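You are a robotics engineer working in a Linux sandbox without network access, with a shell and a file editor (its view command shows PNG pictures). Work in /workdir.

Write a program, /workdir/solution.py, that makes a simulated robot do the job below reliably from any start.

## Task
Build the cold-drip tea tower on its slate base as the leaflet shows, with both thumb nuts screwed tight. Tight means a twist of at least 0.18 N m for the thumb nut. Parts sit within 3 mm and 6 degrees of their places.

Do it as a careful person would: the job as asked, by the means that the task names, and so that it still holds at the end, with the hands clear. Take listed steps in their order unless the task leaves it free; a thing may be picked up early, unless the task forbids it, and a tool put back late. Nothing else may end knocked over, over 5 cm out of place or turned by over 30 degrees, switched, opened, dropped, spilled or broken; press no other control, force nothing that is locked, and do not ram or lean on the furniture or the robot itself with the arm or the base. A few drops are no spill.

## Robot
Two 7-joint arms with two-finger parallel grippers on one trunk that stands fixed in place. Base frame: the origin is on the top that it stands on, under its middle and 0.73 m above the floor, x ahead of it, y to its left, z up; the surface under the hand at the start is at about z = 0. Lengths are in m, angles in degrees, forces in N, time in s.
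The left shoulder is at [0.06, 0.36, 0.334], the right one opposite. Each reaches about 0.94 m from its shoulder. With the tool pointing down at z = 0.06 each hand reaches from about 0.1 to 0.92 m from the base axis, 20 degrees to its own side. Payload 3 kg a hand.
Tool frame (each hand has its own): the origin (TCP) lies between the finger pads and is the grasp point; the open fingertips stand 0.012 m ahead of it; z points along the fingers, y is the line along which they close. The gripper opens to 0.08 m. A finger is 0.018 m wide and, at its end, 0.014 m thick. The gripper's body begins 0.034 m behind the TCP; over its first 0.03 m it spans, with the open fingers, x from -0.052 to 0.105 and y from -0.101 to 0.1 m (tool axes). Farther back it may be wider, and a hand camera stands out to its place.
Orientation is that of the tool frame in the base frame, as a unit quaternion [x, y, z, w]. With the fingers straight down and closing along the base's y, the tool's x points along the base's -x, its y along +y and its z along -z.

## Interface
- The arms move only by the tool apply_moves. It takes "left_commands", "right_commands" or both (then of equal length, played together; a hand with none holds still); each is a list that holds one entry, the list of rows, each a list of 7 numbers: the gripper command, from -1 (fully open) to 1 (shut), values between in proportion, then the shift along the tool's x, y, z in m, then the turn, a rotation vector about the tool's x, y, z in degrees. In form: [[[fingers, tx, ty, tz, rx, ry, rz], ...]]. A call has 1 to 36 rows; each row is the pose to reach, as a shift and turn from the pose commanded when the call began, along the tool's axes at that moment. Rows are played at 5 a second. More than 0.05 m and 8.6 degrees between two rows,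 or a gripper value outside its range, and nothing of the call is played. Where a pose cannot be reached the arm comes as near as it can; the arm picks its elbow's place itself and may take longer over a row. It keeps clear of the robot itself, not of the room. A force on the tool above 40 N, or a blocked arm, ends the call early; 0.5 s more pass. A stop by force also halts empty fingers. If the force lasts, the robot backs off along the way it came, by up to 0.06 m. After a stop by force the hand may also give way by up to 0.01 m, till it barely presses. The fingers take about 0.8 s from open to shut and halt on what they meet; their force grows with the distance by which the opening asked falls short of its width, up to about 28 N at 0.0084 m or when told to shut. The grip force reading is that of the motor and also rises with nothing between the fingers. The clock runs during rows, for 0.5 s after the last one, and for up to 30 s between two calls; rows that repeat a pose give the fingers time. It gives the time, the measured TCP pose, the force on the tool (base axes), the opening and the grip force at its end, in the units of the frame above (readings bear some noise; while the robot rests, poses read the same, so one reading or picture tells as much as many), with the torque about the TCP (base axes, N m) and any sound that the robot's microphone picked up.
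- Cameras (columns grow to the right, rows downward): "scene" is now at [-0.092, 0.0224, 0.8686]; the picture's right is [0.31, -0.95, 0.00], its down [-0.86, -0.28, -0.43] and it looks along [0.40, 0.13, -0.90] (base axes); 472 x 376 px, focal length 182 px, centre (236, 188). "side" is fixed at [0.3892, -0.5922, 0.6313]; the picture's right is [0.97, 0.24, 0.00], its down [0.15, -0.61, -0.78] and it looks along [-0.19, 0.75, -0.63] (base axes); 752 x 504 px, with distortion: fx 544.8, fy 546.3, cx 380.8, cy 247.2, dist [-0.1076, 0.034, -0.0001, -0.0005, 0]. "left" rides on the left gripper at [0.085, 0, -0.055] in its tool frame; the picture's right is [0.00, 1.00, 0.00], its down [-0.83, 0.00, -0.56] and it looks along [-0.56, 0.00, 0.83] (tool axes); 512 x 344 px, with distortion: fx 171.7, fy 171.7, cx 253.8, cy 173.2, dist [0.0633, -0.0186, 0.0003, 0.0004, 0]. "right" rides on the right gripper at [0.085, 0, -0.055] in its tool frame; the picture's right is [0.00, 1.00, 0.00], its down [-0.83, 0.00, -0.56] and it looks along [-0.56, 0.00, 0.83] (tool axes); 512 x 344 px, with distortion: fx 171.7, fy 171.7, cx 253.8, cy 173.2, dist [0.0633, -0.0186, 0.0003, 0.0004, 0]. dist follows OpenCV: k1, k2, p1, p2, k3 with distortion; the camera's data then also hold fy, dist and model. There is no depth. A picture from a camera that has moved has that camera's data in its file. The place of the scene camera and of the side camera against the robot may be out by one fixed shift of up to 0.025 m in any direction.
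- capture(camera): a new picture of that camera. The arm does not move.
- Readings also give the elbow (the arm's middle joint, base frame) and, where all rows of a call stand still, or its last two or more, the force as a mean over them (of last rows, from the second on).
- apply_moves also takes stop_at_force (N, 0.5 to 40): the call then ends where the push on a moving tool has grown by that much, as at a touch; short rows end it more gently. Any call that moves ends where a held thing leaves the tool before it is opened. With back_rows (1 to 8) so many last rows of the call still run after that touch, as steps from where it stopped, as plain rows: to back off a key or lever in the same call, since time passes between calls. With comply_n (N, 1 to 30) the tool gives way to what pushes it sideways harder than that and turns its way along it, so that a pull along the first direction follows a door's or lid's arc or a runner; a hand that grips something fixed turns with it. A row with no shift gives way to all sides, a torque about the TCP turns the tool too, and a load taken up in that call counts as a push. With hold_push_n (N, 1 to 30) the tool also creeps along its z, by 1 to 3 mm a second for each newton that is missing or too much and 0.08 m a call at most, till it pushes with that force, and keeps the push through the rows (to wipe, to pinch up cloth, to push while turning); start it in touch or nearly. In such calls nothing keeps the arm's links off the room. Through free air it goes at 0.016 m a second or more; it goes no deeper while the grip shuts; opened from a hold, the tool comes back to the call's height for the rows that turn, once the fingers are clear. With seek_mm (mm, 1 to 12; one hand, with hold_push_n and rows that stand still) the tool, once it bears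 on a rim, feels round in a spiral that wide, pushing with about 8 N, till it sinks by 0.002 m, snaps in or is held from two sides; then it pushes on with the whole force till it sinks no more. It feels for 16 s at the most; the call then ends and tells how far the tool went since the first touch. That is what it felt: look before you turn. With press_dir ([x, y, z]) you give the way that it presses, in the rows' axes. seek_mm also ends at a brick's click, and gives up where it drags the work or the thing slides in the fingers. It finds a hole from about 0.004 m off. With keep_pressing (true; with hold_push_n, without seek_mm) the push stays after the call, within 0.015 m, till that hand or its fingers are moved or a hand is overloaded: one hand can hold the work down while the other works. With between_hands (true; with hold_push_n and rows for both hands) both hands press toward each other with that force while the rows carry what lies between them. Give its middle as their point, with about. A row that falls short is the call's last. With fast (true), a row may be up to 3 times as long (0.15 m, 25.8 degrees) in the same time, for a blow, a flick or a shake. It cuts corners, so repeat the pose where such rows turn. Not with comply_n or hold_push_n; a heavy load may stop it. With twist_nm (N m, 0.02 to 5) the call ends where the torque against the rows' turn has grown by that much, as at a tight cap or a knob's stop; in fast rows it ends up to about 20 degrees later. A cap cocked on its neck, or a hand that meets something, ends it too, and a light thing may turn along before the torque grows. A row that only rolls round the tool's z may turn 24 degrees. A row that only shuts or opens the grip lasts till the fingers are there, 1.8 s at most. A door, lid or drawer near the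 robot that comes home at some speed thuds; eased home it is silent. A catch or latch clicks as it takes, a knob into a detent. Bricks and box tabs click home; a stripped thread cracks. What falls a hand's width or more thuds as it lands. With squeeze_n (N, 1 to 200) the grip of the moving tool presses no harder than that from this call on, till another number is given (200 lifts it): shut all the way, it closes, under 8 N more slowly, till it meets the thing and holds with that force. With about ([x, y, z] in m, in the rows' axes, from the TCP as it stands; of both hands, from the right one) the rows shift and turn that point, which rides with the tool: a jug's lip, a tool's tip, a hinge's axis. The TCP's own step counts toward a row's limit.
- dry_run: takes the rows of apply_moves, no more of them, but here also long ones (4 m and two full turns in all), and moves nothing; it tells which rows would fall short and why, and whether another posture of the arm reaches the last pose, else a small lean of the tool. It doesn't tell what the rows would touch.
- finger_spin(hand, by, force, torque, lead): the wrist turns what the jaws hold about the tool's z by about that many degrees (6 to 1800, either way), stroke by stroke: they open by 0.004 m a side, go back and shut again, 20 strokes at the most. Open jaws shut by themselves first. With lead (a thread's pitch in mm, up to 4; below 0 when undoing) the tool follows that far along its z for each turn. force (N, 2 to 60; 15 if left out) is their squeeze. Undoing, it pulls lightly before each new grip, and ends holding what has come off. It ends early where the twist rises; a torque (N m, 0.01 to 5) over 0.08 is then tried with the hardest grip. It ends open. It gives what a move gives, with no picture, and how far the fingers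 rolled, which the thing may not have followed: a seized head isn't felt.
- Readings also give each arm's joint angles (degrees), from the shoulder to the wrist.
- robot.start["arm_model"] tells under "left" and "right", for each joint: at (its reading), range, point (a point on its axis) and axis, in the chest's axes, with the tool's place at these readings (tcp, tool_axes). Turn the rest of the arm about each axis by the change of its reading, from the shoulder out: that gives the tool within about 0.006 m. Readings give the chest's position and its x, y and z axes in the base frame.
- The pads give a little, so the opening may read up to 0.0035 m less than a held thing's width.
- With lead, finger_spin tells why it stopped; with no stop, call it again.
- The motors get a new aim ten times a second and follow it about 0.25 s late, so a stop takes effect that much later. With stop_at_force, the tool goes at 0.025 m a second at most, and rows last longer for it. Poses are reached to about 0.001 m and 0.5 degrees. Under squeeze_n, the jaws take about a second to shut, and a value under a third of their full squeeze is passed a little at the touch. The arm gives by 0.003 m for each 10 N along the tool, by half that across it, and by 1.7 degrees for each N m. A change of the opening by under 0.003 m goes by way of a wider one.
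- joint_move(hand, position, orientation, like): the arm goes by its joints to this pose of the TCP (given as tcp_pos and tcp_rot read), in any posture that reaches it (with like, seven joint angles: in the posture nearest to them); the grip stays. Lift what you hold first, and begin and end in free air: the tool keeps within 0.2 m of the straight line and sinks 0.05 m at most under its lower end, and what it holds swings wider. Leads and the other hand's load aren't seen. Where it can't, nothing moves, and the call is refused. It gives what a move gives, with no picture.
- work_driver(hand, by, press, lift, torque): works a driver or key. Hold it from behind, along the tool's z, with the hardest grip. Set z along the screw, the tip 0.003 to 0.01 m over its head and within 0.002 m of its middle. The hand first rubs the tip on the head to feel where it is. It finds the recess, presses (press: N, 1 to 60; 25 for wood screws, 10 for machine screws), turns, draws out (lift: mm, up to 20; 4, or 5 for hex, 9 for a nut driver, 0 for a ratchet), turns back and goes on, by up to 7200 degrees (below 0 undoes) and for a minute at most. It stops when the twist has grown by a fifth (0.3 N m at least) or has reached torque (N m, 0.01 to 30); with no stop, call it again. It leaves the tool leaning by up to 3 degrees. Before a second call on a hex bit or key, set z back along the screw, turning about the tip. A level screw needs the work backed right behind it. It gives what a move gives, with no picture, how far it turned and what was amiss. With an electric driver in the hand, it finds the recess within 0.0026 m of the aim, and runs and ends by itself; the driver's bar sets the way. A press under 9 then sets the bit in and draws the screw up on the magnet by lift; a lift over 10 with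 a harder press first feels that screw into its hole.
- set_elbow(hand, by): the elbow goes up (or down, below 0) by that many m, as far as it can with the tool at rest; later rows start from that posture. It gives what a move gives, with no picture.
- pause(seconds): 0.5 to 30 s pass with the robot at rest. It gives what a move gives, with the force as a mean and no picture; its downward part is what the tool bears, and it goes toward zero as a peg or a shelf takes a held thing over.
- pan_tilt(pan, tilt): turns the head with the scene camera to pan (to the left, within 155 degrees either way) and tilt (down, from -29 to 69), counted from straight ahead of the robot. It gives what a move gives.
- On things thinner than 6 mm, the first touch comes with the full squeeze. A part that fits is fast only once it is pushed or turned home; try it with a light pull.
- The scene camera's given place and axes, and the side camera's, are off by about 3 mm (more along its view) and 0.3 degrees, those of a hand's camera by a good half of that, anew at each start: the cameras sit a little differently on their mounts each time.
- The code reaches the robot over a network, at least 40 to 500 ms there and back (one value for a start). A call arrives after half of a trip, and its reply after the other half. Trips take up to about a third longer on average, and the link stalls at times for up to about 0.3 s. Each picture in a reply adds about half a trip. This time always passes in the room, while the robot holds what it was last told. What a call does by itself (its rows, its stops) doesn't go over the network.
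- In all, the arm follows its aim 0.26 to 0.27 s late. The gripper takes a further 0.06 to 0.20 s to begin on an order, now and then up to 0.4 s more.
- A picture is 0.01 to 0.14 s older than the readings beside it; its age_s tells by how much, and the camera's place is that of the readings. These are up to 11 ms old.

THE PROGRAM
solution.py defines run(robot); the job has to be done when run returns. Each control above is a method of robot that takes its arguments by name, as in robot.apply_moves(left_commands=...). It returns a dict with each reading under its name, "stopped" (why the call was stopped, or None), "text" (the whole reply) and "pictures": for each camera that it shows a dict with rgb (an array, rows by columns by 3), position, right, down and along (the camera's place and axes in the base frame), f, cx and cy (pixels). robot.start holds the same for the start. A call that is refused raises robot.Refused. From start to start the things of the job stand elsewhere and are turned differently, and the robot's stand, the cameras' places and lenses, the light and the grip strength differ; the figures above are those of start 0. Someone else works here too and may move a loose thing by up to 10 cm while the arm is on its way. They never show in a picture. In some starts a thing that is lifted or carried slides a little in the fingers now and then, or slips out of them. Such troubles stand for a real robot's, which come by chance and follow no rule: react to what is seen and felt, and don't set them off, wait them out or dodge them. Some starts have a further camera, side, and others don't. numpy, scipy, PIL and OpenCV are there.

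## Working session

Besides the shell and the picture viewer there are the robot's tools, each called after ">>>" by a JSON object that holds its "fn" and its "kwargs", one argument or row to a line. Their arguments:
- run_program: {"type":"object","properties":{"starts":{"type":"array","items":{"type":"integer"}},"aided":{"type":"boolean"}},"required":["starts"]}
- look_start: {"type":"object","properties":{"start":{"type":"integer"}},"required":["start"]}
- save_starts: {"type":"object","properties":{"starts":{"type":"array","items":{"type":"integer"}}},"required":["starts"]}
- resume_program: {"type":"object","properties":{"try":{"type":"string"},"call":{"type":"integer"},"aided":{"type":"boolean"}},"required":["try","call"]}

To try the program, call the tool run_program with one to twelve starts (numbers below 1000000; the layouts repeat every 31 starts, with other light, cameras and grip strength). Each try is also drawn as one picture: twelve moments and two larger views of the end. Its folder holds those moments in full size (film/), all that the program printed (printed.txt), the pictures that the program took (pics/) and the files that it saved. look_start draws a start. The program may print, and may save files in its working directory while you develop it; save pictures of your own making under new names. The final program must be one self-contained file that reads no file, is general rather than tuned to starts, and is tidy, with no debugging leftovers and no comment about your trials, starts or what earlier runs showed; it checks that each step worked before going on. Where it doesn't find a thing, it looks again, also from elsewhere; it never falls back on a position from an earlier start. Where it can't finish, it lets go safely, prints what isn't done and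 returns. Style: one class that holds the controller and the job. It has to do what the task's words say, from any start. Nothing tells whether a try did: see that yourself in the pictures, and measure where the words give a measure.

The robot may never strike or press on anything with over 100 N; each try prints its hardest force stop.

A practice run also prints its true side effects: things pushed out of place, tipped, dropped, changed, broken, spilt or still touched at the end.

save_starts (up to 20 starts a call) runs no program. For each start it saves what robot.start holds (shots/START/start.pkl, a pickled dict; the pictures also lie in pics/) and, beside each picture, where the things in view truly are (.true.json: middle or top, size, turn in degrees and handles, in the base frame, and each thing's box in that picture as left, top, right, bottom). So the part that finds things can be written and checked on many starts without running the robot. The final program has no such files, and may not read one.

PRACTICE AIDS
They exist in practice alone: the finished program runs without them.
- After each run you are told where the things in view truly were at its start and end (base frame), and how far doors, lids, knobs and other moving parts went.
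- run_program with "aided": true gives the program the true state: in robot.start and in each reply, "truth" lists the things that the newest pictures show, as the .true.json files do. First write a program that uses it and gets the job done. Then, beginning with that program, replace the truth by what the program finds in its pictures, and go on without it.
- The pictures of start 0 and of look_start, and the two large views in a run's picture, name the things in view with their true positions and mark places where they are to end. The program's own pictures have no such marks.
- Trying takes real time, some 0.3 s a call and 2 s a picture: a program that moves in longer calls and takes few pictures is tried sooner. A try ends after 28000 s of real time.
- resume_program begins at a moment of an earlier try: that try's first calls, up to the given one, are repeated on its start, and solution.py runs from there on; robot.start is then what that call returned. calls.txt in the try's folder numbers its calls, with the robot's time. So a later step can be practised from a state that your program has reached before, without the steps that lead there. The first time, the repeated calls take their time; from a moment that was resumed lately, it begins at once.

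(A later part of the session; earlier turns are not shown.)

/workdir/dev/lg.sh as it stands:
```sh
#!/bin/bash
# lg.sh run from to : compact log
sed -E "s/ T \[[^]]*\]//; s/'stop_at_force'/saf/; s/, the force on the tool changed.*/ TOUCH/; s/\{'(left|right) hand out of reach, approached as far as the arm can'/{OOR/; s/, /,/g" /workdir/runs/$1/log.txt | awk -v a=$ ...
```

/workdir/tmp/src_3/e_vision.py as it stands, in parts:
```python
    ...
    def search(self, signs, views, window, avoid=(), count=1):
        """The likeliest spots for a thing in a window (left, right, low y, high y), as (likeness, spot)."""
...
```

```bash
cd /workdir && W=190 dev/lg.sh 030_start59 205 245 | sed -E 's/ q \[[^]]*\]//; s/stopped in row ([0-9]+).*/STOP \1/'; W=190 dev/lg.sh 030_start59 324 336 | sed -E 's/stopped in row ([0-9]+).*/STOP \1/'
```

```text
 205  527.5     r 15r  p [321.3,244.5,255.3] [91.7,0.2] F [-0.3,-0.8,-0.4] w 0.0257 29.2  
 206  528.6     r joint_move  p [320.8,245.5,255.5] [91.7,0.2] F [0.6,-0.2,-1.0] w 0.0257 28.8  
 207  528.6 BASEMET 0.4539
 207  528.6 BASE [0.3234,0.1763,91.6918] err [1.4,1.3] 0.7 z [0.0,0.139] tilt 0
 207  528.6 HOLD pillar met 0.91 change [0.3,-0.3,-0.2] [-0.0,-0.3,0.0] err [0.2,0.3,-0.2] tilt 0
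 208  530.3     r 1r  p [321.1,246.9,255.1] [91.7,0.2] F [-1.1,0.5,0.6] w 0.0257 29.1  
 209  531.5     r 2r  p [320.6,247.4,235.4] [91.7,0.2] F [0.6,0.2,0.1] w 0.0257 28.7  
 210  531.5 BASEMET 0.4822
 210  531.5 BASE [0.3236,0.1765,92.0326] err [1.6,1.5] 1.0 z [0.0,0.139] tilt 0
 210  531.5 HOLD pillar met 0.93 change [-0.2,0.1,1.2] [0.0,0.1,-0.0] err [0.2,0.3,-0.5] tilt 0
 211  533.1     r 1r  p [320.6,247.3,233.8] [91.7,0.2] F [0.9,-0.2,0.5] w 0.0257 29.0  
 212  535.6     r 8r {saf: 2} p [321.0,246.3,218.9] [91.7,0.2] F [-0.3,0.0,0.0] w 0.0257 29.1  
 213  541.8     r 27r {saf: 10} p [320.5,245.9,116.2] [91.7,0.2] F [0.6,-2.7,1.7] w 0.0256 29.0  
 214  543.0     r 6r {saf: 4} p [320.4,245.9,115.1] [91.7,0.3] F [0.1,-2.2,-0.8] w 0.0256 29.2 STOP 2
 215  544.2     r 7r {saf: 4} p [320.6,246.0,114.8] [91.7,0.3] F [-0.6,-5.6,1.6] w 0.0256 28.9 STOP 2
 215  544.2 LOWERED 0.006 [0. 0. 0.]
 216  544.2 HOLD pillar met 0.72 change [1.2,-0.2,-1.2] [-0.0,-0.5,-0.0] err [0.1,0.6,1.0] tilt 1
 217  547.4     r 9r  p [320.3,248.2,237.5] [91.7,0.2] F [0.4,-0.2,0.1] w 0.0256 28.6  
 218  548.4     r 1r  p [320.4,248.4,237.4] [91.6,0.7] F [-0.4,0.2,-0.2] w 0.0256 28.8  
 219  548.4 BASEMET 0.4843
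 219  548.4 BASE [0.3235,0.1784,91.7037] err [1.5,2.4] 0.7 z [0.0,0.139] tilt 0
 219  548.4 HOLD pillar met 0.89 change [-3.4,0.2,0.4] [0.0,1.5,-0.0] err [0.3,2.5,0.4] tilt 2
 220  550.0     r 1r  p [321.0,250.4,235.6] [91.6,-0.5] F [0.2,0.1,-0.9] w 0.0256 28.9  
 221  551.9     r 8r {saf: 2} p [321.3,251.2,227.9] [91.6,-0.5] F [0.4,0.3,-0.3] w 0.0256 28.8 STOP 6
 221  551.9 LOWERED 0.1182 [ 0.1624 -0.1804  0.    ]
 222  553.0     r 1r  p [321.5,250.1,238.0] [91.6,-0.5] F [-0.7,-0.1,-0.8] w 0.0256 29.0  
 223  554.0     r 1r  p [319.8,249.5,237.0] [91.6,-0.9] F [0.7,-0.9,-0.7] w 0.0256 29.0  
 224  554.0 BASEMET 0.4767
 224  554.0 BASE [0.3234,0.1782,91.578] err [1.4,2.2] 0.6 z [0.0,0.139] tilt 0
 224  554.0 HOLD pillar met 0.92 change [-2.1,-0.1,-0.1] [-0.0,1.0,-0.0] err [0.3,1.6,0.3] tilt 1
 225  555.7     r 1r  p [320.6,250.1,236.5] [91.7,-1.9] F [-0.4,0.9,-0.1] w 0.0256 29.2  
 226  558.1     r 8r {saf: 2} p [320.9,248.2,222.3] [91.7,-1.9] F [0.4,-0.2,-1.0] w 0.0256 28.4  
 227  563.5     r 27r {saf: 10} p [320.7,248.1,137.9] [91.7,-1.9] F [0.0,-2.9,-1.3] w 0.0256 28.7 STOP 23
 228  564.7     r 18r {saf: 4} p [320.7,248.2,137.8] [91.7,-1.8] F [-0.3,-5.7,1.6] w 0.0256 29.2 STOP 2
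 229  566.2     r 17r {saf: 4} p [320.8,248.2,137.4] [91.7,-2.0] F [-0.6,-1.3,-0.1] w 0.0256 29.3 STOP 3
 229  566.2 LOWERED 0.0275 [0.1297 0.9191 0.    ]
 230  568.4     r 7r  p [320.9,249.5,237.5] [91.7,-2.0] F [0.0,0.2,0.3] w 0.0256 28.6  
 231  569.5     r 1r  p [320.6,250.7,237.1] [91.7,-1.5] F [0.0,-0.3,-0.7] w 0.0256 28.4  
 232  569.5 BASEMET 0.5077
 232  569.5 BASE [0.3238,0.1788,91.8378] err [1.8,1.8] 0.8 z [0.0,0.139] tilt 0
 232  569.5 HOLD pillar met 0.94 change [-1.7,-0.0,1.2] [-0.1,1.1,-0.0] err [0.5,0.9,-0.7] tilt 2
 233  571.1     r 1r  p [320.9,249.7,236.5] [91.7,-2.8] F [1.1,-0.2,0.1] w 0.0256 29.1  
 234  573.1     r 8r {saf: 2} p [321.3,249.5,226.9] [91.7,-2.8] F [0.7,-0.2,-0.5] w 0.0256 29.0 STOP 6
 234  573.1 LOWERED 0.1182 [ 0.1927 -1.28    0.    ]
 235  574.1     r 1r  p [320.5,250.8,234.4] [91.7,-2.8] F [-0.7,0.2,0.4] w 0.0256 28.8  
 236  575.1     r 1r  p [321.1,252.1,234.7] [91.7,-2.8] F [0.4,-0.3,-0.4] w 0.0256 29.3  
 237  575.1 BASEMET 0.497
 237  575.1 BASE [0.3235,0.1785,91.6816] err [1.5,1.5] 0.7 z [0.0,0.139] tilt 0
 237  575.1 HOLD pillar met 0.95 change [-0.9,-0.1,-0.1] [-0.1,0.4,0.0] err [0.9,0.4,1.0] tilt 1
 238  576.8     r 1r  p [320.0,251.2,235.1] [91.7,-3.2] F [0.3,0.7,-0.7] w 0.0256 29.3  
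 239  578.7     r 8r {saf: 2} p [319.9,251.0,228.2] [91.7,-3.1] F [0.0,-0.4,-0.7] w 0.0256 28.9 STOP 5
 239  578.7 LOWERED 0.1194 [-0.3373 -0.1964  0.5   ]
 240  579.7     r 1r  p [319.7,251.0,235.7] [91.7,-3.1] F [-0.6,-0.1,-0.5] w 0.0256 28.6  
 241  580.7     r 1r  p [321.0,250.4,237.5] [91.7,-3.1] F [0.0,0.7,-0.3] w 0.0256 28.9  
 242  580.7 BASEMET 0.4649
 242  580.7 BASE [0.3233,0.1786,91.6126] err [1.3,1.6] 0.6 z [0.0,0.139] tilt 0
 242  580.7 HOLD pillar met 0.94 change [0.2,-0.2,-0.5] [-0.0,-0.0,-0.0] err [0.7,-0.6,1.7] tilt 1
 243  582.4     r 1r  p [321.1,250.4,236.3] [91.7,-3.1] F [0.5,0.5,-1.1] w 0.0256 28.6  
 244  584.4     r 8r {saf: 2} p [320.3,251.3,228.0] [91.7,-3.1] F [-0.5,0.1,-0.4] w 0.0256 29.2 STOP 6
 244  584.4 LOWERED 0.1187 [ 0.6622 -0.1657 -0.5   ]
 245  585.4     r 1r  p [320.5,250.9,237.2] [91.7,-3.1] F [0.1,0.3,-0.7] w 0.0256 29.1  
 324  675.3     r 8r {saf: 2} p [319.8,247.8,226.6] [91.7,-4.9] F [0.5,-0.4,0.1] w 0.0256 29.4 q [59,24,8,104,-2,48,-24] STOP 7
 324  675.3 LOWERED 0.1172 [-1.9935 -1.8393  0.    ]
 325  676.4     r 1r  p [319.6,247.8,237.3] [91.7,-4.9] F [-0.2,-1.1,-0.6] w 0.0256 29.4 q [59,23,8,103,-2,50,-24]  
 325  676.4 SETBACK the pillar did not go in
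 325  676.4 MARK recover
 326  677.4     r 1r  p [319.7,247.6,250.1] [91.7,-4.9] F [-0.5,0.9,-0.4] w 0.0256 28.5 q [59,22,9,103,-2,51,-24]  
 327  681.3     r 15r  p [371.4,350.6,189.9] [109.5,0.0] F [0.5,0.3,0.1] w 0.0256 29.2 q [61,53,10,59,-8,69,-40]  
 328  682.5     r joint_move  p [372.2,349.2,189.5] [110.0,0.0] F [0.0,0.0,-0.4] w 0.0256 29.0 q [65,52,2,60,-1,68,-43]  
 329  686.6     r 16r {saf: 3} p [372.1,348.9,110.2] [110.0,0.0] F [0.4,-0.1,0.0] w 0.0256 29.3 q [65,58,2,62,-2,61,-43]  
 330  689.8     r 13r {saf: 3} p [372.9,349.0,90.5] [110.0,0.0] F [-0.1,0.2,0.0] w 0.0256 29.2 q [65,60,2,61,-2,59,-43] STOP 12
 331  691.0     r 1r  p [372.9,349.0,90.4] [110.0,0.0] F [-0.4,0.0,0.4] w 0.0396 0.0 q [65,60,2,61,-2,59,-43]  
 332  693.2     r 7r  p [371.9,347.9,192.4] [110.0,-0.1] F [-1.2,-0.1,-0.2] w 0.0396 0.0 q [64,51,3,61,-2,68,-43]  
 333  696.0     r 10r  p [371.3,346.4,339.6] [110.0,0.0] F [-0.4,0.7,0.5] w 0.0396 0.0 q [65,52,4,38,-3,90,-43]  
 333  696.0 SETBACK the right hand did not get through: no way
 333  696.0 MARK recover
 334  697.4     r 1r  p [372.4,346.9,338.9] [110.0,0.0] F [-0.3,0.7,-0.8] w 0.0396 0.0 q [65,53,4,36,-3,91,-43]  
 334  697.4 SETBACK the right hand did not get through: no way
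 334  697.4 MARK recover
 335  698.7     r 1r  p [372.0,347.7,339.7] [110.0,0.0] F [0.4,0.2,0.0] w 0.0396 0.0 q [65,54,4,34,-3,92,-43]  
 335  698.7 SETBACK the right hand did not get through: no way
 335  698.7 MARK recover
 336  700.0     r 1r  p [372.9,348.2,340.6] [110.0,-0.1] F [0.3,-0.2,0.0] w 0.0396 0.1 q [65,55,4,33,-3,92,-43]  
 336  700.0 SETBACK the right hand did not get through: no way
 336  700.0 MARK recover
 336  700.0 SETBACK the right hand did not get through: no way
 336  700.0 MARK recover
 336  700.0 SETBACK the right hand did not get through: no way
```

```bash
cd /workdir && cat > tmp/ins.py <<'E'
import sys,glob,re,collections
st=collections.defaultdict(list)
for f in sorted(glob.glob(f'runs/{sys.argv[1]}/log.txt')):
    kind=None; cur=[]
    for l in open(f):
        m=re.search(r"MARK ===== \('([a-z ]+)'",l)
        if m or 'MARK recover' in l or 'MARK screw' in l:
            if cur: st[kind].append((f.split('/')[1][9:],cur))
            cur=[]
            if m: kind=m[1]
        m=re.search(r"LOWERED (\S+)",l)
        if m: cur.append(round(float(m[1])*1000))
    if cur: st[kind].append((f.split('/')[1][9:],cur))
for k,v in st.items():
    print(k,len(v),'first try',sum(len(c)==1 for _,c in v))
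    for r,c in v:
        if len(c)>1: print('    ',r,c)
E
python3 tmp/ins.py '030_*'
```

```text
carafe 12 first try 12
pillar 24 first try 15
     37 [118, 60, 117, 0]
     38 [118, 118, 1]
     39 [117, 8, 1]
     52 [118, 0]
     53 [4, 30, 124, 5, 91, 96, 124]
     57 [118, 118, 1]
     59 [6, 118, 28, 118, 119, 119, 118, 118, 119, 118, 118, 120, 120, 118, 120, 120, 120, 120, 118, 119, 120, 117]
     60 [117, 0]
     61 [119, 118, 0]
yoke 10 first try 7
     39 [24, 29, 0]
     55 [28, 0]
     60 [28, 0]
thumb nut 17 first try 10
     39 [6, 8, 0]
     39 [6, 8, 1]
     41 [6, 6, 0]
     52 [6, 8, 0]
     55 [6, 7, 8, 1]
     57 [6, 0]
     60 [6, 7, 0]
leaf chamber 8 first try 2
     37 [18, 19, 0]
     39 [18, 19, 0]
     52 [19, 19, 20, 19, 19, 19, 20, 0]
     53 [18, 18, 0]
     57 [19, 20, 18, 20, 19, 20, 19, 20, 0]
     60 [19, 18, 20, 19, 20, 19, 20, 18, 20, 20, 18, 0]
filter 8 first try 8
drip valve 12 first try 7
     53 [13, 13, 13, 13, 13, 13, 13, 13, 13, 13, 13, 13, 13, 13, 13, 13, 13, 13, 13, 13, 13]
     53 [13, 12, 13, 13, 13, 12, 12, 13, 12, 12, 12, 12, 12, 12, 13, 12, 12, 12, 12, 12, 12]
     53 [13, 13, 13, 13, 13, 13, 13, 13, 13, 13, 13, 13, 13, 13, 13, 13, 13, 13, 13, 13, 13]
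     53 [13, 13, 13, 13, 13, 13, 13, 13, 13, 13, 13, 13, 13, 13, 13, 13, 13, 13, 13, 13, 13]
     53 [13, 13, 13, 13, 13, 13, 13, 13, 13, 13, 13, 13, 13, 13, 13, 13, 13, 13, 13, 13, 13]
water globe 7 first try 7
lid 8 first try 7
     38 [6, 6, 6, 6, 5, 6, 6, 4, 6, 5, 5, 4, 5, 5, 5, 5, 5, 5, 5, 4, 5]
```

```bash
cd /workdir && W=200 dev/lg.sh 030_start53 0 9999 | grep -E "PLAN|SETBACK|EXAMINED|TRUTH|PLACED|CAL|SHOWS" | cut -c1-190
```

```text
  34   84.1 CAL right [0.6,-1.6,-0.8,-3.6,1.0,-4.0] err [0.1,0.4] -0.7 z [0.0,0.139] tilt 0
  47  122.7 CAL left [-0.7,0.4,2.9,-1.2,-0.0,2.1] err [-0.4,-0.1] -0.5 z [0.0,0.139] tilt 0
  47  122.7 TRUTH []
  47  122.7 PLAN left lean 45 yaws 40.0 None relay [array([0.32,0.  ,0.  ]),0,45,np.float64(20.0)] at [221.0,485.1] 0
  65  163.2 PLAN right lean 0 yaws 50.0 40.0 relay None at [320.0,0.0] 0
  93  213.8 PLACED carafe [0.0,0.0] [0.02,0.1] tilt 0 yaw 164.0 -139.0
  93  213.8 SHOWS carafe 0.6712 [ 0.1637 -0.001  -0.0525]
  93  213.8 PLAN right lean 15 yaws 0.0 0.0 relay None at [321.7,335.1] 0
 117  253.6 PLACED pillar [-1.2,-0.1] [0.02,0.11] tilt 0 yaw 160.0 -139.0
 117  253.6 SHOWS pillar 0.8445 [-0.2309  0.1848  0.0228]
 117  253.6 PLAN right lean 0 yaws 350.0 0.0 relay None at [421.6,-161.1] 0
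 191  362.9 SETBACK the pillar did not go in
 223  444.9 TRUTH []
 233  459.6 EXAMINED pillar 0 [ 0.3996 -0.1575 -0.2443] err [0.6,0.5] z [0.0,0.09] tilt 0
 233  459.6 PLAN right lean 0 yaws 350.0 0.0 relay None at [399.6,-157.5] 0
 244  476.0 SETBACK the pillar slipped out of the fingers
 270  541.6 TRUTH [('pillar',[0.369,-0.226,0.02],82)]
 288  589.7 EXAMINED pillar 90 [ 0.3697 -0.2283 66.7419] err [0.7,-2.3] z [-0.006,0.045] tilt 82
 288  589.7 PLAN left lean 0 yaws 110.0 None relay [array([ 0.14,-0.1 , 0.  ]),0,0,np.float64(160.0)] at [365.3,-281.5] 0
 306  636.0 PLAN left lean 15 yaws 180.0 None relay [array([ 0.38, 0.56,90.  ]),90,np.int64(15),np.float64(0.0)] at [369.7,-228.3] 90
 309  644.7 SETBACK the pillar is not where it was
 332  702.5 TRUTH [('pillar',[0.335,-0.218,0.014],90)]
 346  748.6 EXAMINED pillar 90 [ 0.3342 -0.2181 37.7361] err [-0.8,-0.1] z [-0.005,0.032] tilt 90
 346  748.6 PLAN left lean 15 yaws 155.0 None relay [array([ 0.38, 0.56,90.  ]),90,np.int64(15),np.float64(0.0)] at [334.2,-218.1] 90
 360  792.1 SETBACK the pillar slipped out of the fingers
 383  845.8 TRUTH [('pillar',[0.35,0.557,0.014],90)]
 397  877.8 EXAMINED pillar 90 [  0.3497   0.5569 154.2271] err [-0.3,-0.1] z [-0.006,0.033] tilt 90
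 397  877.8 PLAN left lean 45 yaws 180.0 None relay [array([0.38,0.56,0.  ]),0,np.int64(-35),np.float64(280.0)] at [349.7,556.9] 90
 422  925.9 EXAMINED pillar 0 [0.3776 0.568  0.0063] err [-0.4,-0.0] z [0.0,0.09] tilt 180
 422  925.9 PLAN left lean 25 yaws 30.0 330.0 relay None at [377.6,568.0] 0
 434  944.5 SETBACK the pillar slipped out of the fingers
 457  993.3 TRUTH [('pillar',[0.385,0.542,0.045],180)]
 471 1025.5 EXAMINED pillar 0 [0.3847 0.542  0.0866] err [-0.3,0.0] z [0.0,0.09] tilt 180
 471 1025.5 PLAN left lean 25 yaws 30.0 330.0 relay None at [384.7,542.0] 0
 496 1066.2 PLACED pillar [0.2,0.1] [0.02,0.11] tilt 180 yaw -92.0 -139.0
 496 1066.2 SHOWS pillar 0.9313 [-0.3089 -0.3908 -0.3108]
 496 1066.2 PLAN right lean 0 yaws 0.0 0.0 relay None at [429.4,278.1] 0
 525 1121.9 PLACED yoke [0.0,0.0] [0.11,0.124] tilt 0 yaw -139.0 -139.0
 525 1121.9 SHOWS yoke 0.8528 [-0.4038 -0.1365  0.2462]
 525 1121.9 PLAN right lean 0 yaws 60.0 40.0 relay None at [520.1,-114.1] 0
 547 1153.3 PLACED thumb nut [-0.2,-0.1] [0.131,0.152] tilt 0 yaw -30.0 -139.0
 547 1153.3 SHOWS thumb nut 0.8632 [-0.3288  0.1336  0.1575]
 550 1161.4 SHOWS thumb nut 0.8178 [ 0.0591 -0.09    0.0029]
 587 1343.0 PLACED thumb nut [-0.4,-0.0] [0.124,0.145] tilt 0 yaw -52.0 -140.0
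 587 1343.0 PLAN left lean 55 yaws 60.0 None relay [array([0.38,0.12,0.  ]),0,55,np.float64(60.0)] at [136.5,495.3] 0
 608 1395.8 PLAN right lean 0 yaws 170.0 30.0 relay None at [380.0,120.0] 0
 633 1447.7 PLACED thumb nut [0.4,0.0] [0.131,0.152] tilt 0 yaw 52.0 -140.0
 633 1447.7 SHOWS thumb nut 0.8704 [-0.52    0.5659  0.7545]
 636 1456.1 SHOWS thumb nut 0.8555 [ 0.0123 -0.0653  0.0542]
 673 1639.5 PLACED thumb nut [-0.4,-0.1] [0.124,0.145] tilt 0 yaw 32.0 -141.0
 673 1639.5 PLAN left lean 60 yaws 0.0 None relay [array([0.4 ,0.22,0.  ]),0,60,np.float64(90.0)] at [199.3,341.5] 0
 693 1695.2 PLAN right lean 0 yaws 60.0 30.0 relay None at [400.0,220.0] 0
 730 1760.7 PLACED leaf chamber [-1.0,0.0] [0.104,0.172] tilt 0 yaw 13.0 -141.0
 730 1760.7 SHOWS leaf chamber 0.4737 [-0.6829 -0.0079 -0.2047]
 730 1760.7 PLAN left lean 15 yaws 10.0 260.0 relay None at [192.3,-213.8] 0
 759 1826.5 PLACED filter [0.0,0.0] [0.109,0.187] tilt 0 yaw 124.0 -141.0
 759 1826.5 PLAN right lean 0 yaws 10.0 30.0 relay None at [453.7,41.2] 0
 776 1866.5 SETBACK the drip valve slipped out of the fingers
 803 1934.8 TRUTH [('pillar',[0.268,0.162,0.065],180),('drip valve',[0.398,-0.084,0.02],180)]
 818 1976.3 EXAMINED drip valve 0 [ 0.3951 -0.08   -0.5579] err [-2.9,4.0] z [0.0,0.04] tilt 180
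 818 1976.3 PLAN right lean 0 yaws 230.0 30.0 relay None at [395.1,-80.0] 0
 965 2145.6 SETBACK the drip valve did not go in
 997 2234.8 TRUTH [('pillar',[0.268,0.162,0.065],180),('drip valve',[0.399,-0.083,0.02],180)]
1012 2274.5 EXAMINED drip valve 0 [ 0.3957 -0.082  -0.1151] err [-3.3,1.0] z [0.0,0.04] tilt 180
1012 2274.5 PLAN right lean 0 yaws 230.0 30.0 relay None at [395.7,-82.0] 0
1159 2446.7 SETBACK the drip valve did not go in
1191 2536.9 TRUTH []
1206 2576.7 SETBACK the drip valve is not where it seemed to be
1228 2629.6 TRUTH []
1243 2667.9 EXAMINED drip valve 0 [ 0.3942 -0.0759  0.4834] 
1243 2667.9 PLAN right lean 0 yaws 230.0 30.0 relay None at [394.2,-75.9] 0
1390 2833.7 SETBACK the drip valve did not go in
1422 2922.1 TRUTH [('pillar',[0.268,0.162,0.065],180),('drip valve',[0.398,-0.081,0.02],180)]
1437 2961.2 EXAMINED drip valve 0 [ 0.3946 -0.0806 -0.0371] err [-3.4,0.4] z [0.0,0.04] tilt 180
1437 2961.2 PLAN right lean 0 yaws 230.0 30.0 relay None at [394.6,-80.6] 0
1584 3127.9 SETBACK the drip valve did not go in
1616 3216.7 TRUTH []
1631 3256.1 EXAMINED drip valve 0 [ 0.3951 -0.0777 -0.2565] 
1631 3256.1 PLAN right lean 0 yaws 230.0 30.0 relay None at [395.1,-77.7] 0
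1778 3422.9 SETBACK the drip valve did not go in
```

```bash
cd /workdir && grep -l -E "seek_mm|comply_n|hold_push" runs/*/log.txt runs/*/printed.txt 2>/dev/null | tr '\n' ' '; grep -h -E "seek_mm|comply_n|hold_push" runs/*/log.txt | cut -c1-330 | sed -E 's/ q \[[^]]*\]//' | head -30; ls dev tmp | tr '\n' ' '
```

```text
runs/015_start28/log.txt runs/016_start28/log.txt runs/023_start6/log.txt    6  465.6     r 14r {'hold_push_n': 3, 'twist_nm': 0.2} p [325.1, 104.2, 145.9] [-75.0, -0.1] F [-1.6, -1.2, -0.4] T [0.03, 0.08, -0.03] w 0.0258 44.2  
  24  486.4     r 14r {'hold_push_n': 3, 'twist_nm': 0.2} p [325.6, 103.5, 145.8] [-75.0, 0.2] F [-3.4, -6.2, 1.1] T [0.02, -0.03, 0.01] w 0.026 43.6  
  48  514.8     r 14r {'hold_push_n': 3, 'twist_nm': 0.2} p [325.5, 103.2, 145.7] [-75.0, 0.1] F [-1.4, -7.1, 2.6] T [0.02, -0.03, 0.01] w 0.026 44.1  
  78  545.6     r 3r {'hold_push_n': 3, 'twist_nm': 0.2} p [324.7, 105.0, 150.7] [94.6, -0.0] F [4.1, -0.4, 1.3] T [-0.04, -0.04, 0.04] w 0.026 44.2  
  92  562.4     r 5r {'hold_push_n': 3, 'twist_nm': 0.2} p [323.2, 105.6, 154.0] [-104.2, 0.1] F [1.1, -0.5, 2.7] T [0.02, 0.02, -0.02] w 0.026 44.5  
 104  574.9     r 9r {'hold_push_n': 3, 'twist_nm': 0.2} p [324.0, 105.1, 153.0] [-163.6, -0.0] F [0.9, -2.0, -0.4] T [-0.01, 0.03, 0.01] w 0.026 44.1  
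 115  588.9     r 14r {'hold_push_n': 3, 'twist_nm': 0.2} p [323.7, 105.2, 152.6] [116.4, -0.1] F [1.5, -0.2, 0.3] T [0.01, -0.05, 0.0] w 0.026 44.2  
   7  468.1     r 3r {'hold_push_n': 4, 'seek_mm': 5} p [324.4, 104.1, 146.0] [125.5, 0.2] F [-0.8, -0.3, 0.7] T [0.02, -0.03, 0.0] w 0.0261 43.7 stopped in row 3 (right hand): it sank and bears again, or is held from two sides; the commande {'the right tool went since the first touch': [-0.0024, 0
  13  480.8     r 3r {'hold_push_n': 4, 'seek_mm': 5} p [323.3, 101.7, 146.2] [125.5, 0.1] F [-0.1, -1.0, -0.3] T [0.05, 0.02, 0.01] w 0.0259 43.8 stopped in row 3 (right hand): it sank and bears again, or is held from two sides; the commande {'the right tool went since the first touch': [-0.0008, 
  19  496.4     r 3r {'hold_push_n': 4, 'seek_mm': 5} p [321.0, 98.7, 147.4] [125.4, -0.2] F [0.6, -0.2, 0.4] T [0.09, 0.01, 0.01] w 0.0259 44.1 stopped in row 3 (right hand): it sank and bears again, or is held from two sides; the commande {'the right tool went since the first touch': [-0.0001, -
  25  507.9     r 3r {'hold_push_n': 4, 'seek_mm': 5} p [321.4, 98.7, 147.3] [125.3, -0.4] F [0.0, -0.1, 0.1] T [0.05, 0.06, 0.02] w 0.0259 43.7 stopped in row 3 (right hand): it sank and bears again, or is held from two sides; the commande {'the right tool went since the first touch': [-0.0034, -0
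  36  311.7 TRY (0, 1.5) {'comply_n': 2}
  37  313.9     r 26r {'stop_at_force': 10, 'comply_n': 2} p [335.7, 40.2, 194.4] [96.2, -2.1] F [-0.2, -1.2, -0.4] T [-0.03, 0.05, -0.04] w 0.0261 44.2 stopped in row 8 (right hand): the force on the tool changed by as much as was asked; the comma 
  42  317.5 TRY (0, -1.5) {'comply_n': 2}
  43  323.3     r 26r {'stop_at_force': 10, 'comply_n': 2} p [336.1, 36.0, 117.0] [96.1, -4.4] F [-0.6, -0.1, -0.1] T [0.01, 0.0, -0.03] w 0.0261 44.3  
  48  330.3 TRY (1.5, 0) {'comply_n': 2}
  49  336.1     r 26r {'stop_at_force': 10, 'comply_n': 2} p [336.2, 36.7, 115.9] [96.0, -4.3] F [-0.8, -3.4, 0.0] T [-0.01, -0.04, 0.0] w 0.0261 44.3  
  54  342.9 TRY (0, 2) {'comply_n': 1}
  55  345.4     r 26r {'stop_at_force': 10, 'comply_n': 1} p [336.4, 39.4, 190.4] [95.9, -5.1] F [-0.2, 0.0, 0.3] T [0.02, 0.03, 0.01] w 0.0261 43.8 stopped in row 10 (right hand): the force on the tool changed by as much as was asked; the comm 
dev: aided1.py build.sh close.py data.py ed.py fake.py geo.py harness.py lg.sh lib0.py m_api.py m_closeups.py m_drop.py m_fine.py m_guard.py m_guard2.py m_ins.py m_nut.py m_right.py m_right2.py motion.py moves.py pr.sh res.sh res2.sh sheet.py ss.py survey1.py truth.py tune.py vis.py  tmp: a.png b.png basefit.py c.png col.py d.png det.py e1.py e10.py e2.py e3.py e4.py e5.py e6.py e7.py e8.py e9.py fall.py fall2.py fall3.py fall4.py g1.py g2.py g3.py g4.py g5.py g6.py guard.py guard2.py ins.py l1.png lay.py lefts.png nut1.py o.txt p1.txt p2.txt placed.py plan.py plan2.py plan3.py plan4.py plan5.py plan6.py pr.py rel.py scenes.png shapes.py shots.pkl side0.png side1.png side2.png sides.png slides.py src_0 src_1 src_2 src_3 state.py sweep.py t.py 
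```

```bash
cd /workdir && n=$(grep "MARK ===== ('lid'" runs/030_start38/log.txt | head -1 | awk '{print $1}'); W=200 dev/lg.sh 030_start38 $n $((n+42)) | sed -E 's/ q \[[^]]*\]//; s/stopped in row ([0-9]+).*/STOP \1/'
```

```text
 426 1173.6 PLACED water globe [-1.0,1.0] [0.194,0.268] tilt 0 yaw 28.0 -92.0
 426 1173.6 SHOWS water globe 0.9016 [-1.373  -0.1884 -0.3684]
 426 1173.6 MARK ===== ('lid',0,0.268,0.261)
 426 1173.6 PLAN left lean -25 yaws 250.0 170.0 relay None at [105.7,-234.2] 0
 427 1179.5     l 18r  p [105.2,-237.5,130.4] [-110.1,-25.1] F [1.0,-0.4,0.0] w 0.0367 0.1  
 428 1180.7     l joint_move  p [106.4,-234.3,128.2] [-110.1,-25.2] F [0.1,-0.2,-0.2] w 0.0367 0.1  
 429 1180.7 SEEN lid 0.012 0.8431 0.8696
 429 1180.7 FIND lid True moved [-0.6,-0.4] err [0.2,0.5] z [0.0,0.027] tilt 0
 430 1183.3     l 5r  p [105.2,-235.1,57.1] [-109.7,-25.1] F [-0.4,0.6,0.5] w 0.0367 0.0  
 431 1183.3 SEEN lid 0.012 0.7561 0.84
 431 1183.3 FIND lid True moved [-0.3,-0.6] err [-0.2,-0.1] z [0.0,0.027] tilt 0
 432 1185.0     l 1r  p [105.5,-235.0,57.2] [-109.6,-25.1] F [-0.2,0.0,0.4] w 0.0367 0.0  
 433 1187.9     l 10r {saf: 3} p [104.8,-234.6,27.5] [-109.7,-25.0] F [-0.2,-0.8,-0.4] w 0.0367 0.2  
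 434 1189.0     l 1r  p [104.9,-234.8,27.8] [-109.7,-25.1] F [0.8,-0.1,-0.2] w 0.0367 0.0  
 435 1190.6     l 1r {'squeeze_n': 200} p [104.8,-234.7,27.6] [-109.6,-25.0] F [0.1,-0.2,0.1] w 0.0166 20.5  
 437 1193.5     l 7r  p [105.1,-235.1,128.4] [-109.6,-25.0] F [-0.5,0.2,0.3] w 0.0166 19.7  
 438 1203.3     l 36r  p [323.2,-20.3,315.3] [-101.9,-25.1] F [-0.6,0.4,0.4] w 0.0166 20.2  
 439 1204.4     l joint_move  p [324.2,-19.4,316.4] [-101.9,-25.1] F [0.2,1.1,-0.5] w 0.0166 20.3  
 440 1204.4 BASEMET 0.4557
 440 1204.4 BASE [0.3244,-0.0201,88.9434] err [0.4,-0.1] 0.9 z [0.0,0.139] tilt 0
 440 1204.4 HOLD lid met 0.51 change [-0.1,-0.1,-0.5] [-0.0,0.9,0.0] err [-0.1,-2.4,0.3] tilt 0
 440 1204.4 SLID 0.0006
 441 1206.4     l 1r  p [325.4,-18.0,316.0] [-101.9,-25.1] F [-0.1,-0.3,-0.5] w 0.0166 20.6  
 442 1207.5     l 1r  p [324.0,-17.9,304.3] [-101.9,-25.1] F [-0.7,0.4,0.4] w 0.0166 19.8  
 443 1207.5 BASEMET 0.4957
 443 1207.5 BASE [0.3248,-0.0198,88.3512] err [0.8,0.2] 0.4 z [0.0,0.139] tilt 0
 443 1207.5 HOLD lid met 0.50 change [0.3,-0.1,-0.4] [-0.0,0.0,0.0] err [-0.3,-2.9,0.2] tilt 0
 443 1207.5 SLID 0.0004
 444 1209.4     l 1r  p [325.4,-17.4,303.2] [-101.9,-25.1] F [0.3,-0.6,-0.5] w 0.0166 20.4  
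 445 1211.7     l 11r {saf: 4} p [325.2,-17.0,295.4] [-101.9,-25.1] F [0.1,0.3,1.1] w 0.0167 20.5 STOP 7
 446 1213.3     l 7r {saf: 4} p [324.7,-17.9,295.0] [-101.9,-25.2] F [-0.2,0.0,0.4] w 0.0167 20.5 STOP 3
 446 1213.3 LOWERED 0.0064 [0. 0. 0.]
 447 1214.4     l 1r  p [323.9,-16.7,303.4] [-101.8,-24.7] F [0.0,-0.3,0.8] w 0.0167 20.1  
 448 1215.5     l 1r  p [324.6,-16.4,302.9] [-101.8,-24.8] F [-0.5,0.6,-0.1] w 0.0167 20.3  
 449 1215.5 BASEMET 0.5092
 449 1215.5 BASE [0.3247,-0.0195,88.363] err [0.7,0.5] 0.4 z [0.0,0.139] tilt 0
 449 1215.5 HOLD lid met 0.46 change [-0.2,-0.1,-0.9] [-0.0,3.0,0.0] err [-0.6,-2.4,-0.2] tilt 5
 449 1215.5 SLID 0.0011
 450 1217.5     l 1r  p [323.5,-17.7,301.8] [-101.8,-24.8] F [0.3,0.4,0.2] w 0.0167 20.4  
 451 1219.6     l 10r {saf: 4} p [325.0,-18.8,294.8] [-101.8,-24.8] F [0.1,-0.2,1.2] w 0.0167 20.3 STOP 6
 452 1221.2     l 7r {saf: 4} p [326.0,-19.1,294.9] [-101.8,-24.8] F [-0.3,0.2,2.5] w 0.0167 19.7 STOP 3
 452 1221.2 LOWERED 0.0063 [-0.2221 -1.0773  0.    ]
 453 1222.3     l 1r  p [325.2,-18.4,304.1] [-101.8,-24.8] F [-0.7,-0.4,0.5] w 0.0167 20.0  
 454 1223.4     l 1r  p [323.8,-16.7,303.4] [-101.8,-24.9] F [-0.3,-0.7,0.1] w 0.0167 20.3  
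 455 1223.4 BASEMET 0.5234
 455 1223.4 BASE [0.3249,-0.0197,88.2205] err [0.9,0.3] 0.2 z [0.0,0.139] tilt 0
 455 1223.4 HOLD lid met 0.43 change [0.2,-0.0,-1.2] [-0.0,2.6,-0.0] err [-0.5,-2.7,0.3] tilt 4
 455 1223.4 SLID 0.0013
 456 1225.6     l 1r  p [324.4,-15.4,302.3] [-101.8,-24.9] F [0.0,-0.3,0.0] w 0.0167 20.1  
 457 1227.8     l 10r {saf: 4} p [325.2,-16.2,294.9] [-101.7,-24.9] F [0.3,0.3,1.1] w 0.0168 19.8 STOP 6
 458 1229.2     l 7r {saf: 4} p [325.5,-16.2,295.0] [-101.7,-24.9] F [-0.1,-0.6,2.2] w 0.0168 20.1 STOP 3
 458 1229.2 LOWERED 0.0064 [0.2219 1.0774 0.    ]
 459 1230.3     l 1r  p [325.6,-16.1,303.6] [-101.8,-24.9] F [0.5,0.4,0.1] w 0.0168 20.5  
 460 1231.4     l 1r  p [325.6,-18.2,303.2] [-101.8,-24.9] F [-0.6,-0.8,-0.3] w 0.0168 19.8  
 461 1231.4 BASEMET 0.5126
 461 1231.4 BASE [0.3248,-0.0197,88.2987] err [0.8,0.3] 0.3 z [0.0,0.139] tilt 0
 461 1231.4 HOLD lid met 0.46 change [-0.0,-0.2,-0.4] [-0.0,1.9,-0.0] err [-0.7,-3.2,0.1] tilt 5
 461 1231.4 SLID 0.0004
 462 1233.6     l 1r  p [325.5,-18.1,302.0] [-101.8,-24.9] F [0.1,-0.5,-0.9] w 0.0168 20.0  
 463 1235.6     l 10r {saf: 4} p [325.8,-17.5,295.2] [-101.8,-25.0] F [-0.5,-0.4,1.3] w 0.0168 20.2 STOP 6
 464 1237.1     l 7r {saf: 4} p [325.5,-17.6,295.1] [-101.8,-24.9] F [0.1,-0.2,1.8] w 0.0168 19.9 STOP 3
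 464 1237.1 LOWERED 0.0065 [ 0.4895 -0.1021  0.5   ]
 465 1238.2     l 1r  p [325.9,-17.4,303.4] [-101.8,-25.0] F [-0.2,-0.2,0.2] w 0.0168 19.6  
 466 1239.3     l 1r  p [325.0,-17.5,303.1] [-101.8,-25.0] F [-0.7,0.5,0.1] w 0.0168 20.3  
 467 1239.3 BASEMET 0.51
 467 1239.3 BASE [0.3245,-0.0194,88.3001] err [0.5,0.6] 0.3 z [0.0,0.139] tilt 0
 467 1239.3 HOLD lid met 0.49 change [-0.6,-0.3,-0.1] [-0.0,1.6,0.0] err [-0.3,-3.5,0.0] tilt 5
 467 1239.3 SLID 0.0002
 468 1241.2     l 1r  p [322.7,-17.7,301.4] [-101.8,-25.0] F [0.7,0.1,-0.7] w 0.0168 20.2  
```

```bash
cd /workdir && cat tmp/rel.py; cat dev/m_ins.py | head -60
```

```text
import sys,re,glob; sys.path.insert(0,'dev')
from vis import *
from collections import defaultdict
out=defaultdict(list)
for name,S in runs(sys.argv[1]):
    seen=defaultdict(int); prev=None; hops=0
    for i,d in enumerate(S):
        if d['tag']!='insert': hops=0; continue
        hops+=1
        if hops!=2: continue
        nh=0
        while i+nh<len(S) and S[i+nh]['tag']=='insert': nh+=1
        T=new(); T.__dict__.update(d['belief']); v=dev(T,d); step=M.STEPS[d['step']]; k=step[0]
        tr=lambda kind,near:min([t for t in d['truth'] if NAME.get(t['name'],t['name'])==kind],key=lambda t:np.linalg.norm(np.array(t['centre'])-near),default=None)
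        T.find_base([v]); seat=T.seat(step[1])
        b=tr('base',np.r_[T.base[:2],0]); pl=T.joined(v['tool'],T.held['place']); t=tr(k,pl[0]+pl[1][:,2]*M.PARTS[k][1]/2)
        if not b or not t or t['tilt']>3: continue
        u=np.array([np.cos(np.radians(b['yaw'])),np.sin(np.radians(b['yaw']))]); u*=np.sign(u@T.turn('z',np.radians(T.base[2]))[:2,0])
        true=np.array(t['centre'][:2])-b['centre'][:2]-step[1]*u
        Rz=T.turn('z',np.radians(T.yaw_and_lean(v['tool'][1])[0]))[:2,:2]
        mid=lambda pl:(pl[0]+pl[1][:,2]*M.PARTS[k][1]/2)[:2]
        sn,met=T.in_fingers(v,T.held['seen']); sn=T.joined(v['tool'],sn)
        res=[mid(pl)-seat[:2]-true, mid(sn)-seat[:2]-true]
        if k in('pillar','thumb nut'):
            shape={'brass':[(0,0,0,3.7,126 if k!='pillar' else 100,138)]}
            p,m=T.fit(shape,T.standing(seat),[T.past_load(v)],M.FLAT*[1,1,1,1,1,0])
            res+=[mid(pl)-p[0][:2]-true,mid(sn)-p[0][:2]-true]
        else: res+=[res[0]*0]*2; m=0
        r=np.concatenate([Rz.T@x*1000 for x in res]); out[k].append(np.r_[r,nh])
        if k in('thumb nut',): print(name,k,d['cam'],r.round(1),'met %.2f %.2f'%(met,m),'hops',nh)
for k,v in out.items():
    v=np.array(v); print(k,len(v),'mean',v.mean(0),'sd',v.std(0)[:8])
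class Main(Dev):
    def main(s):
        step=STEPS[len(s.built)]; kind,along,entry,rest=step
        part=min([p for p in s.loose if p['kind']==kind],key=lambda p:np.linalg.norm(p['spot'][:2]-s.seat(along)[:2]))
        plan=s.plan(part,step); h=plan['hand']; s.pick(part,plan); s.insert(plan,step); s.say('IN',s.state['text'][:600])
        for off,opts in [((0,1.5),{}),((0,1.5),dict(comply_n=2)),((0,-1.5),dict(comply_n=2)),((1.5,0),dict(comply_n=2)),((0,2),dict(comply_n=1))]:
            s.slide(h,s.order[h][0]+(entry-.012-s.foot(h))*UP,step=.005); s.carry(h,s.seat(along),entry-.012)
            v=s.view(h); s.find_base([v]); s.check_hold(v); s.carry(h,s.seat(along)+(off[0]/1000,off[1]/1000,0),entry-.012)
            s.say('TRY',off,opts)
            s.slide(h,s.order[h][0]+(rest+.006-s.foot(h))*UP,step=.004,stop_at_force=10,**opts)
            v=s.view(h); s.find_base([v]); s.check_hold(v)
```

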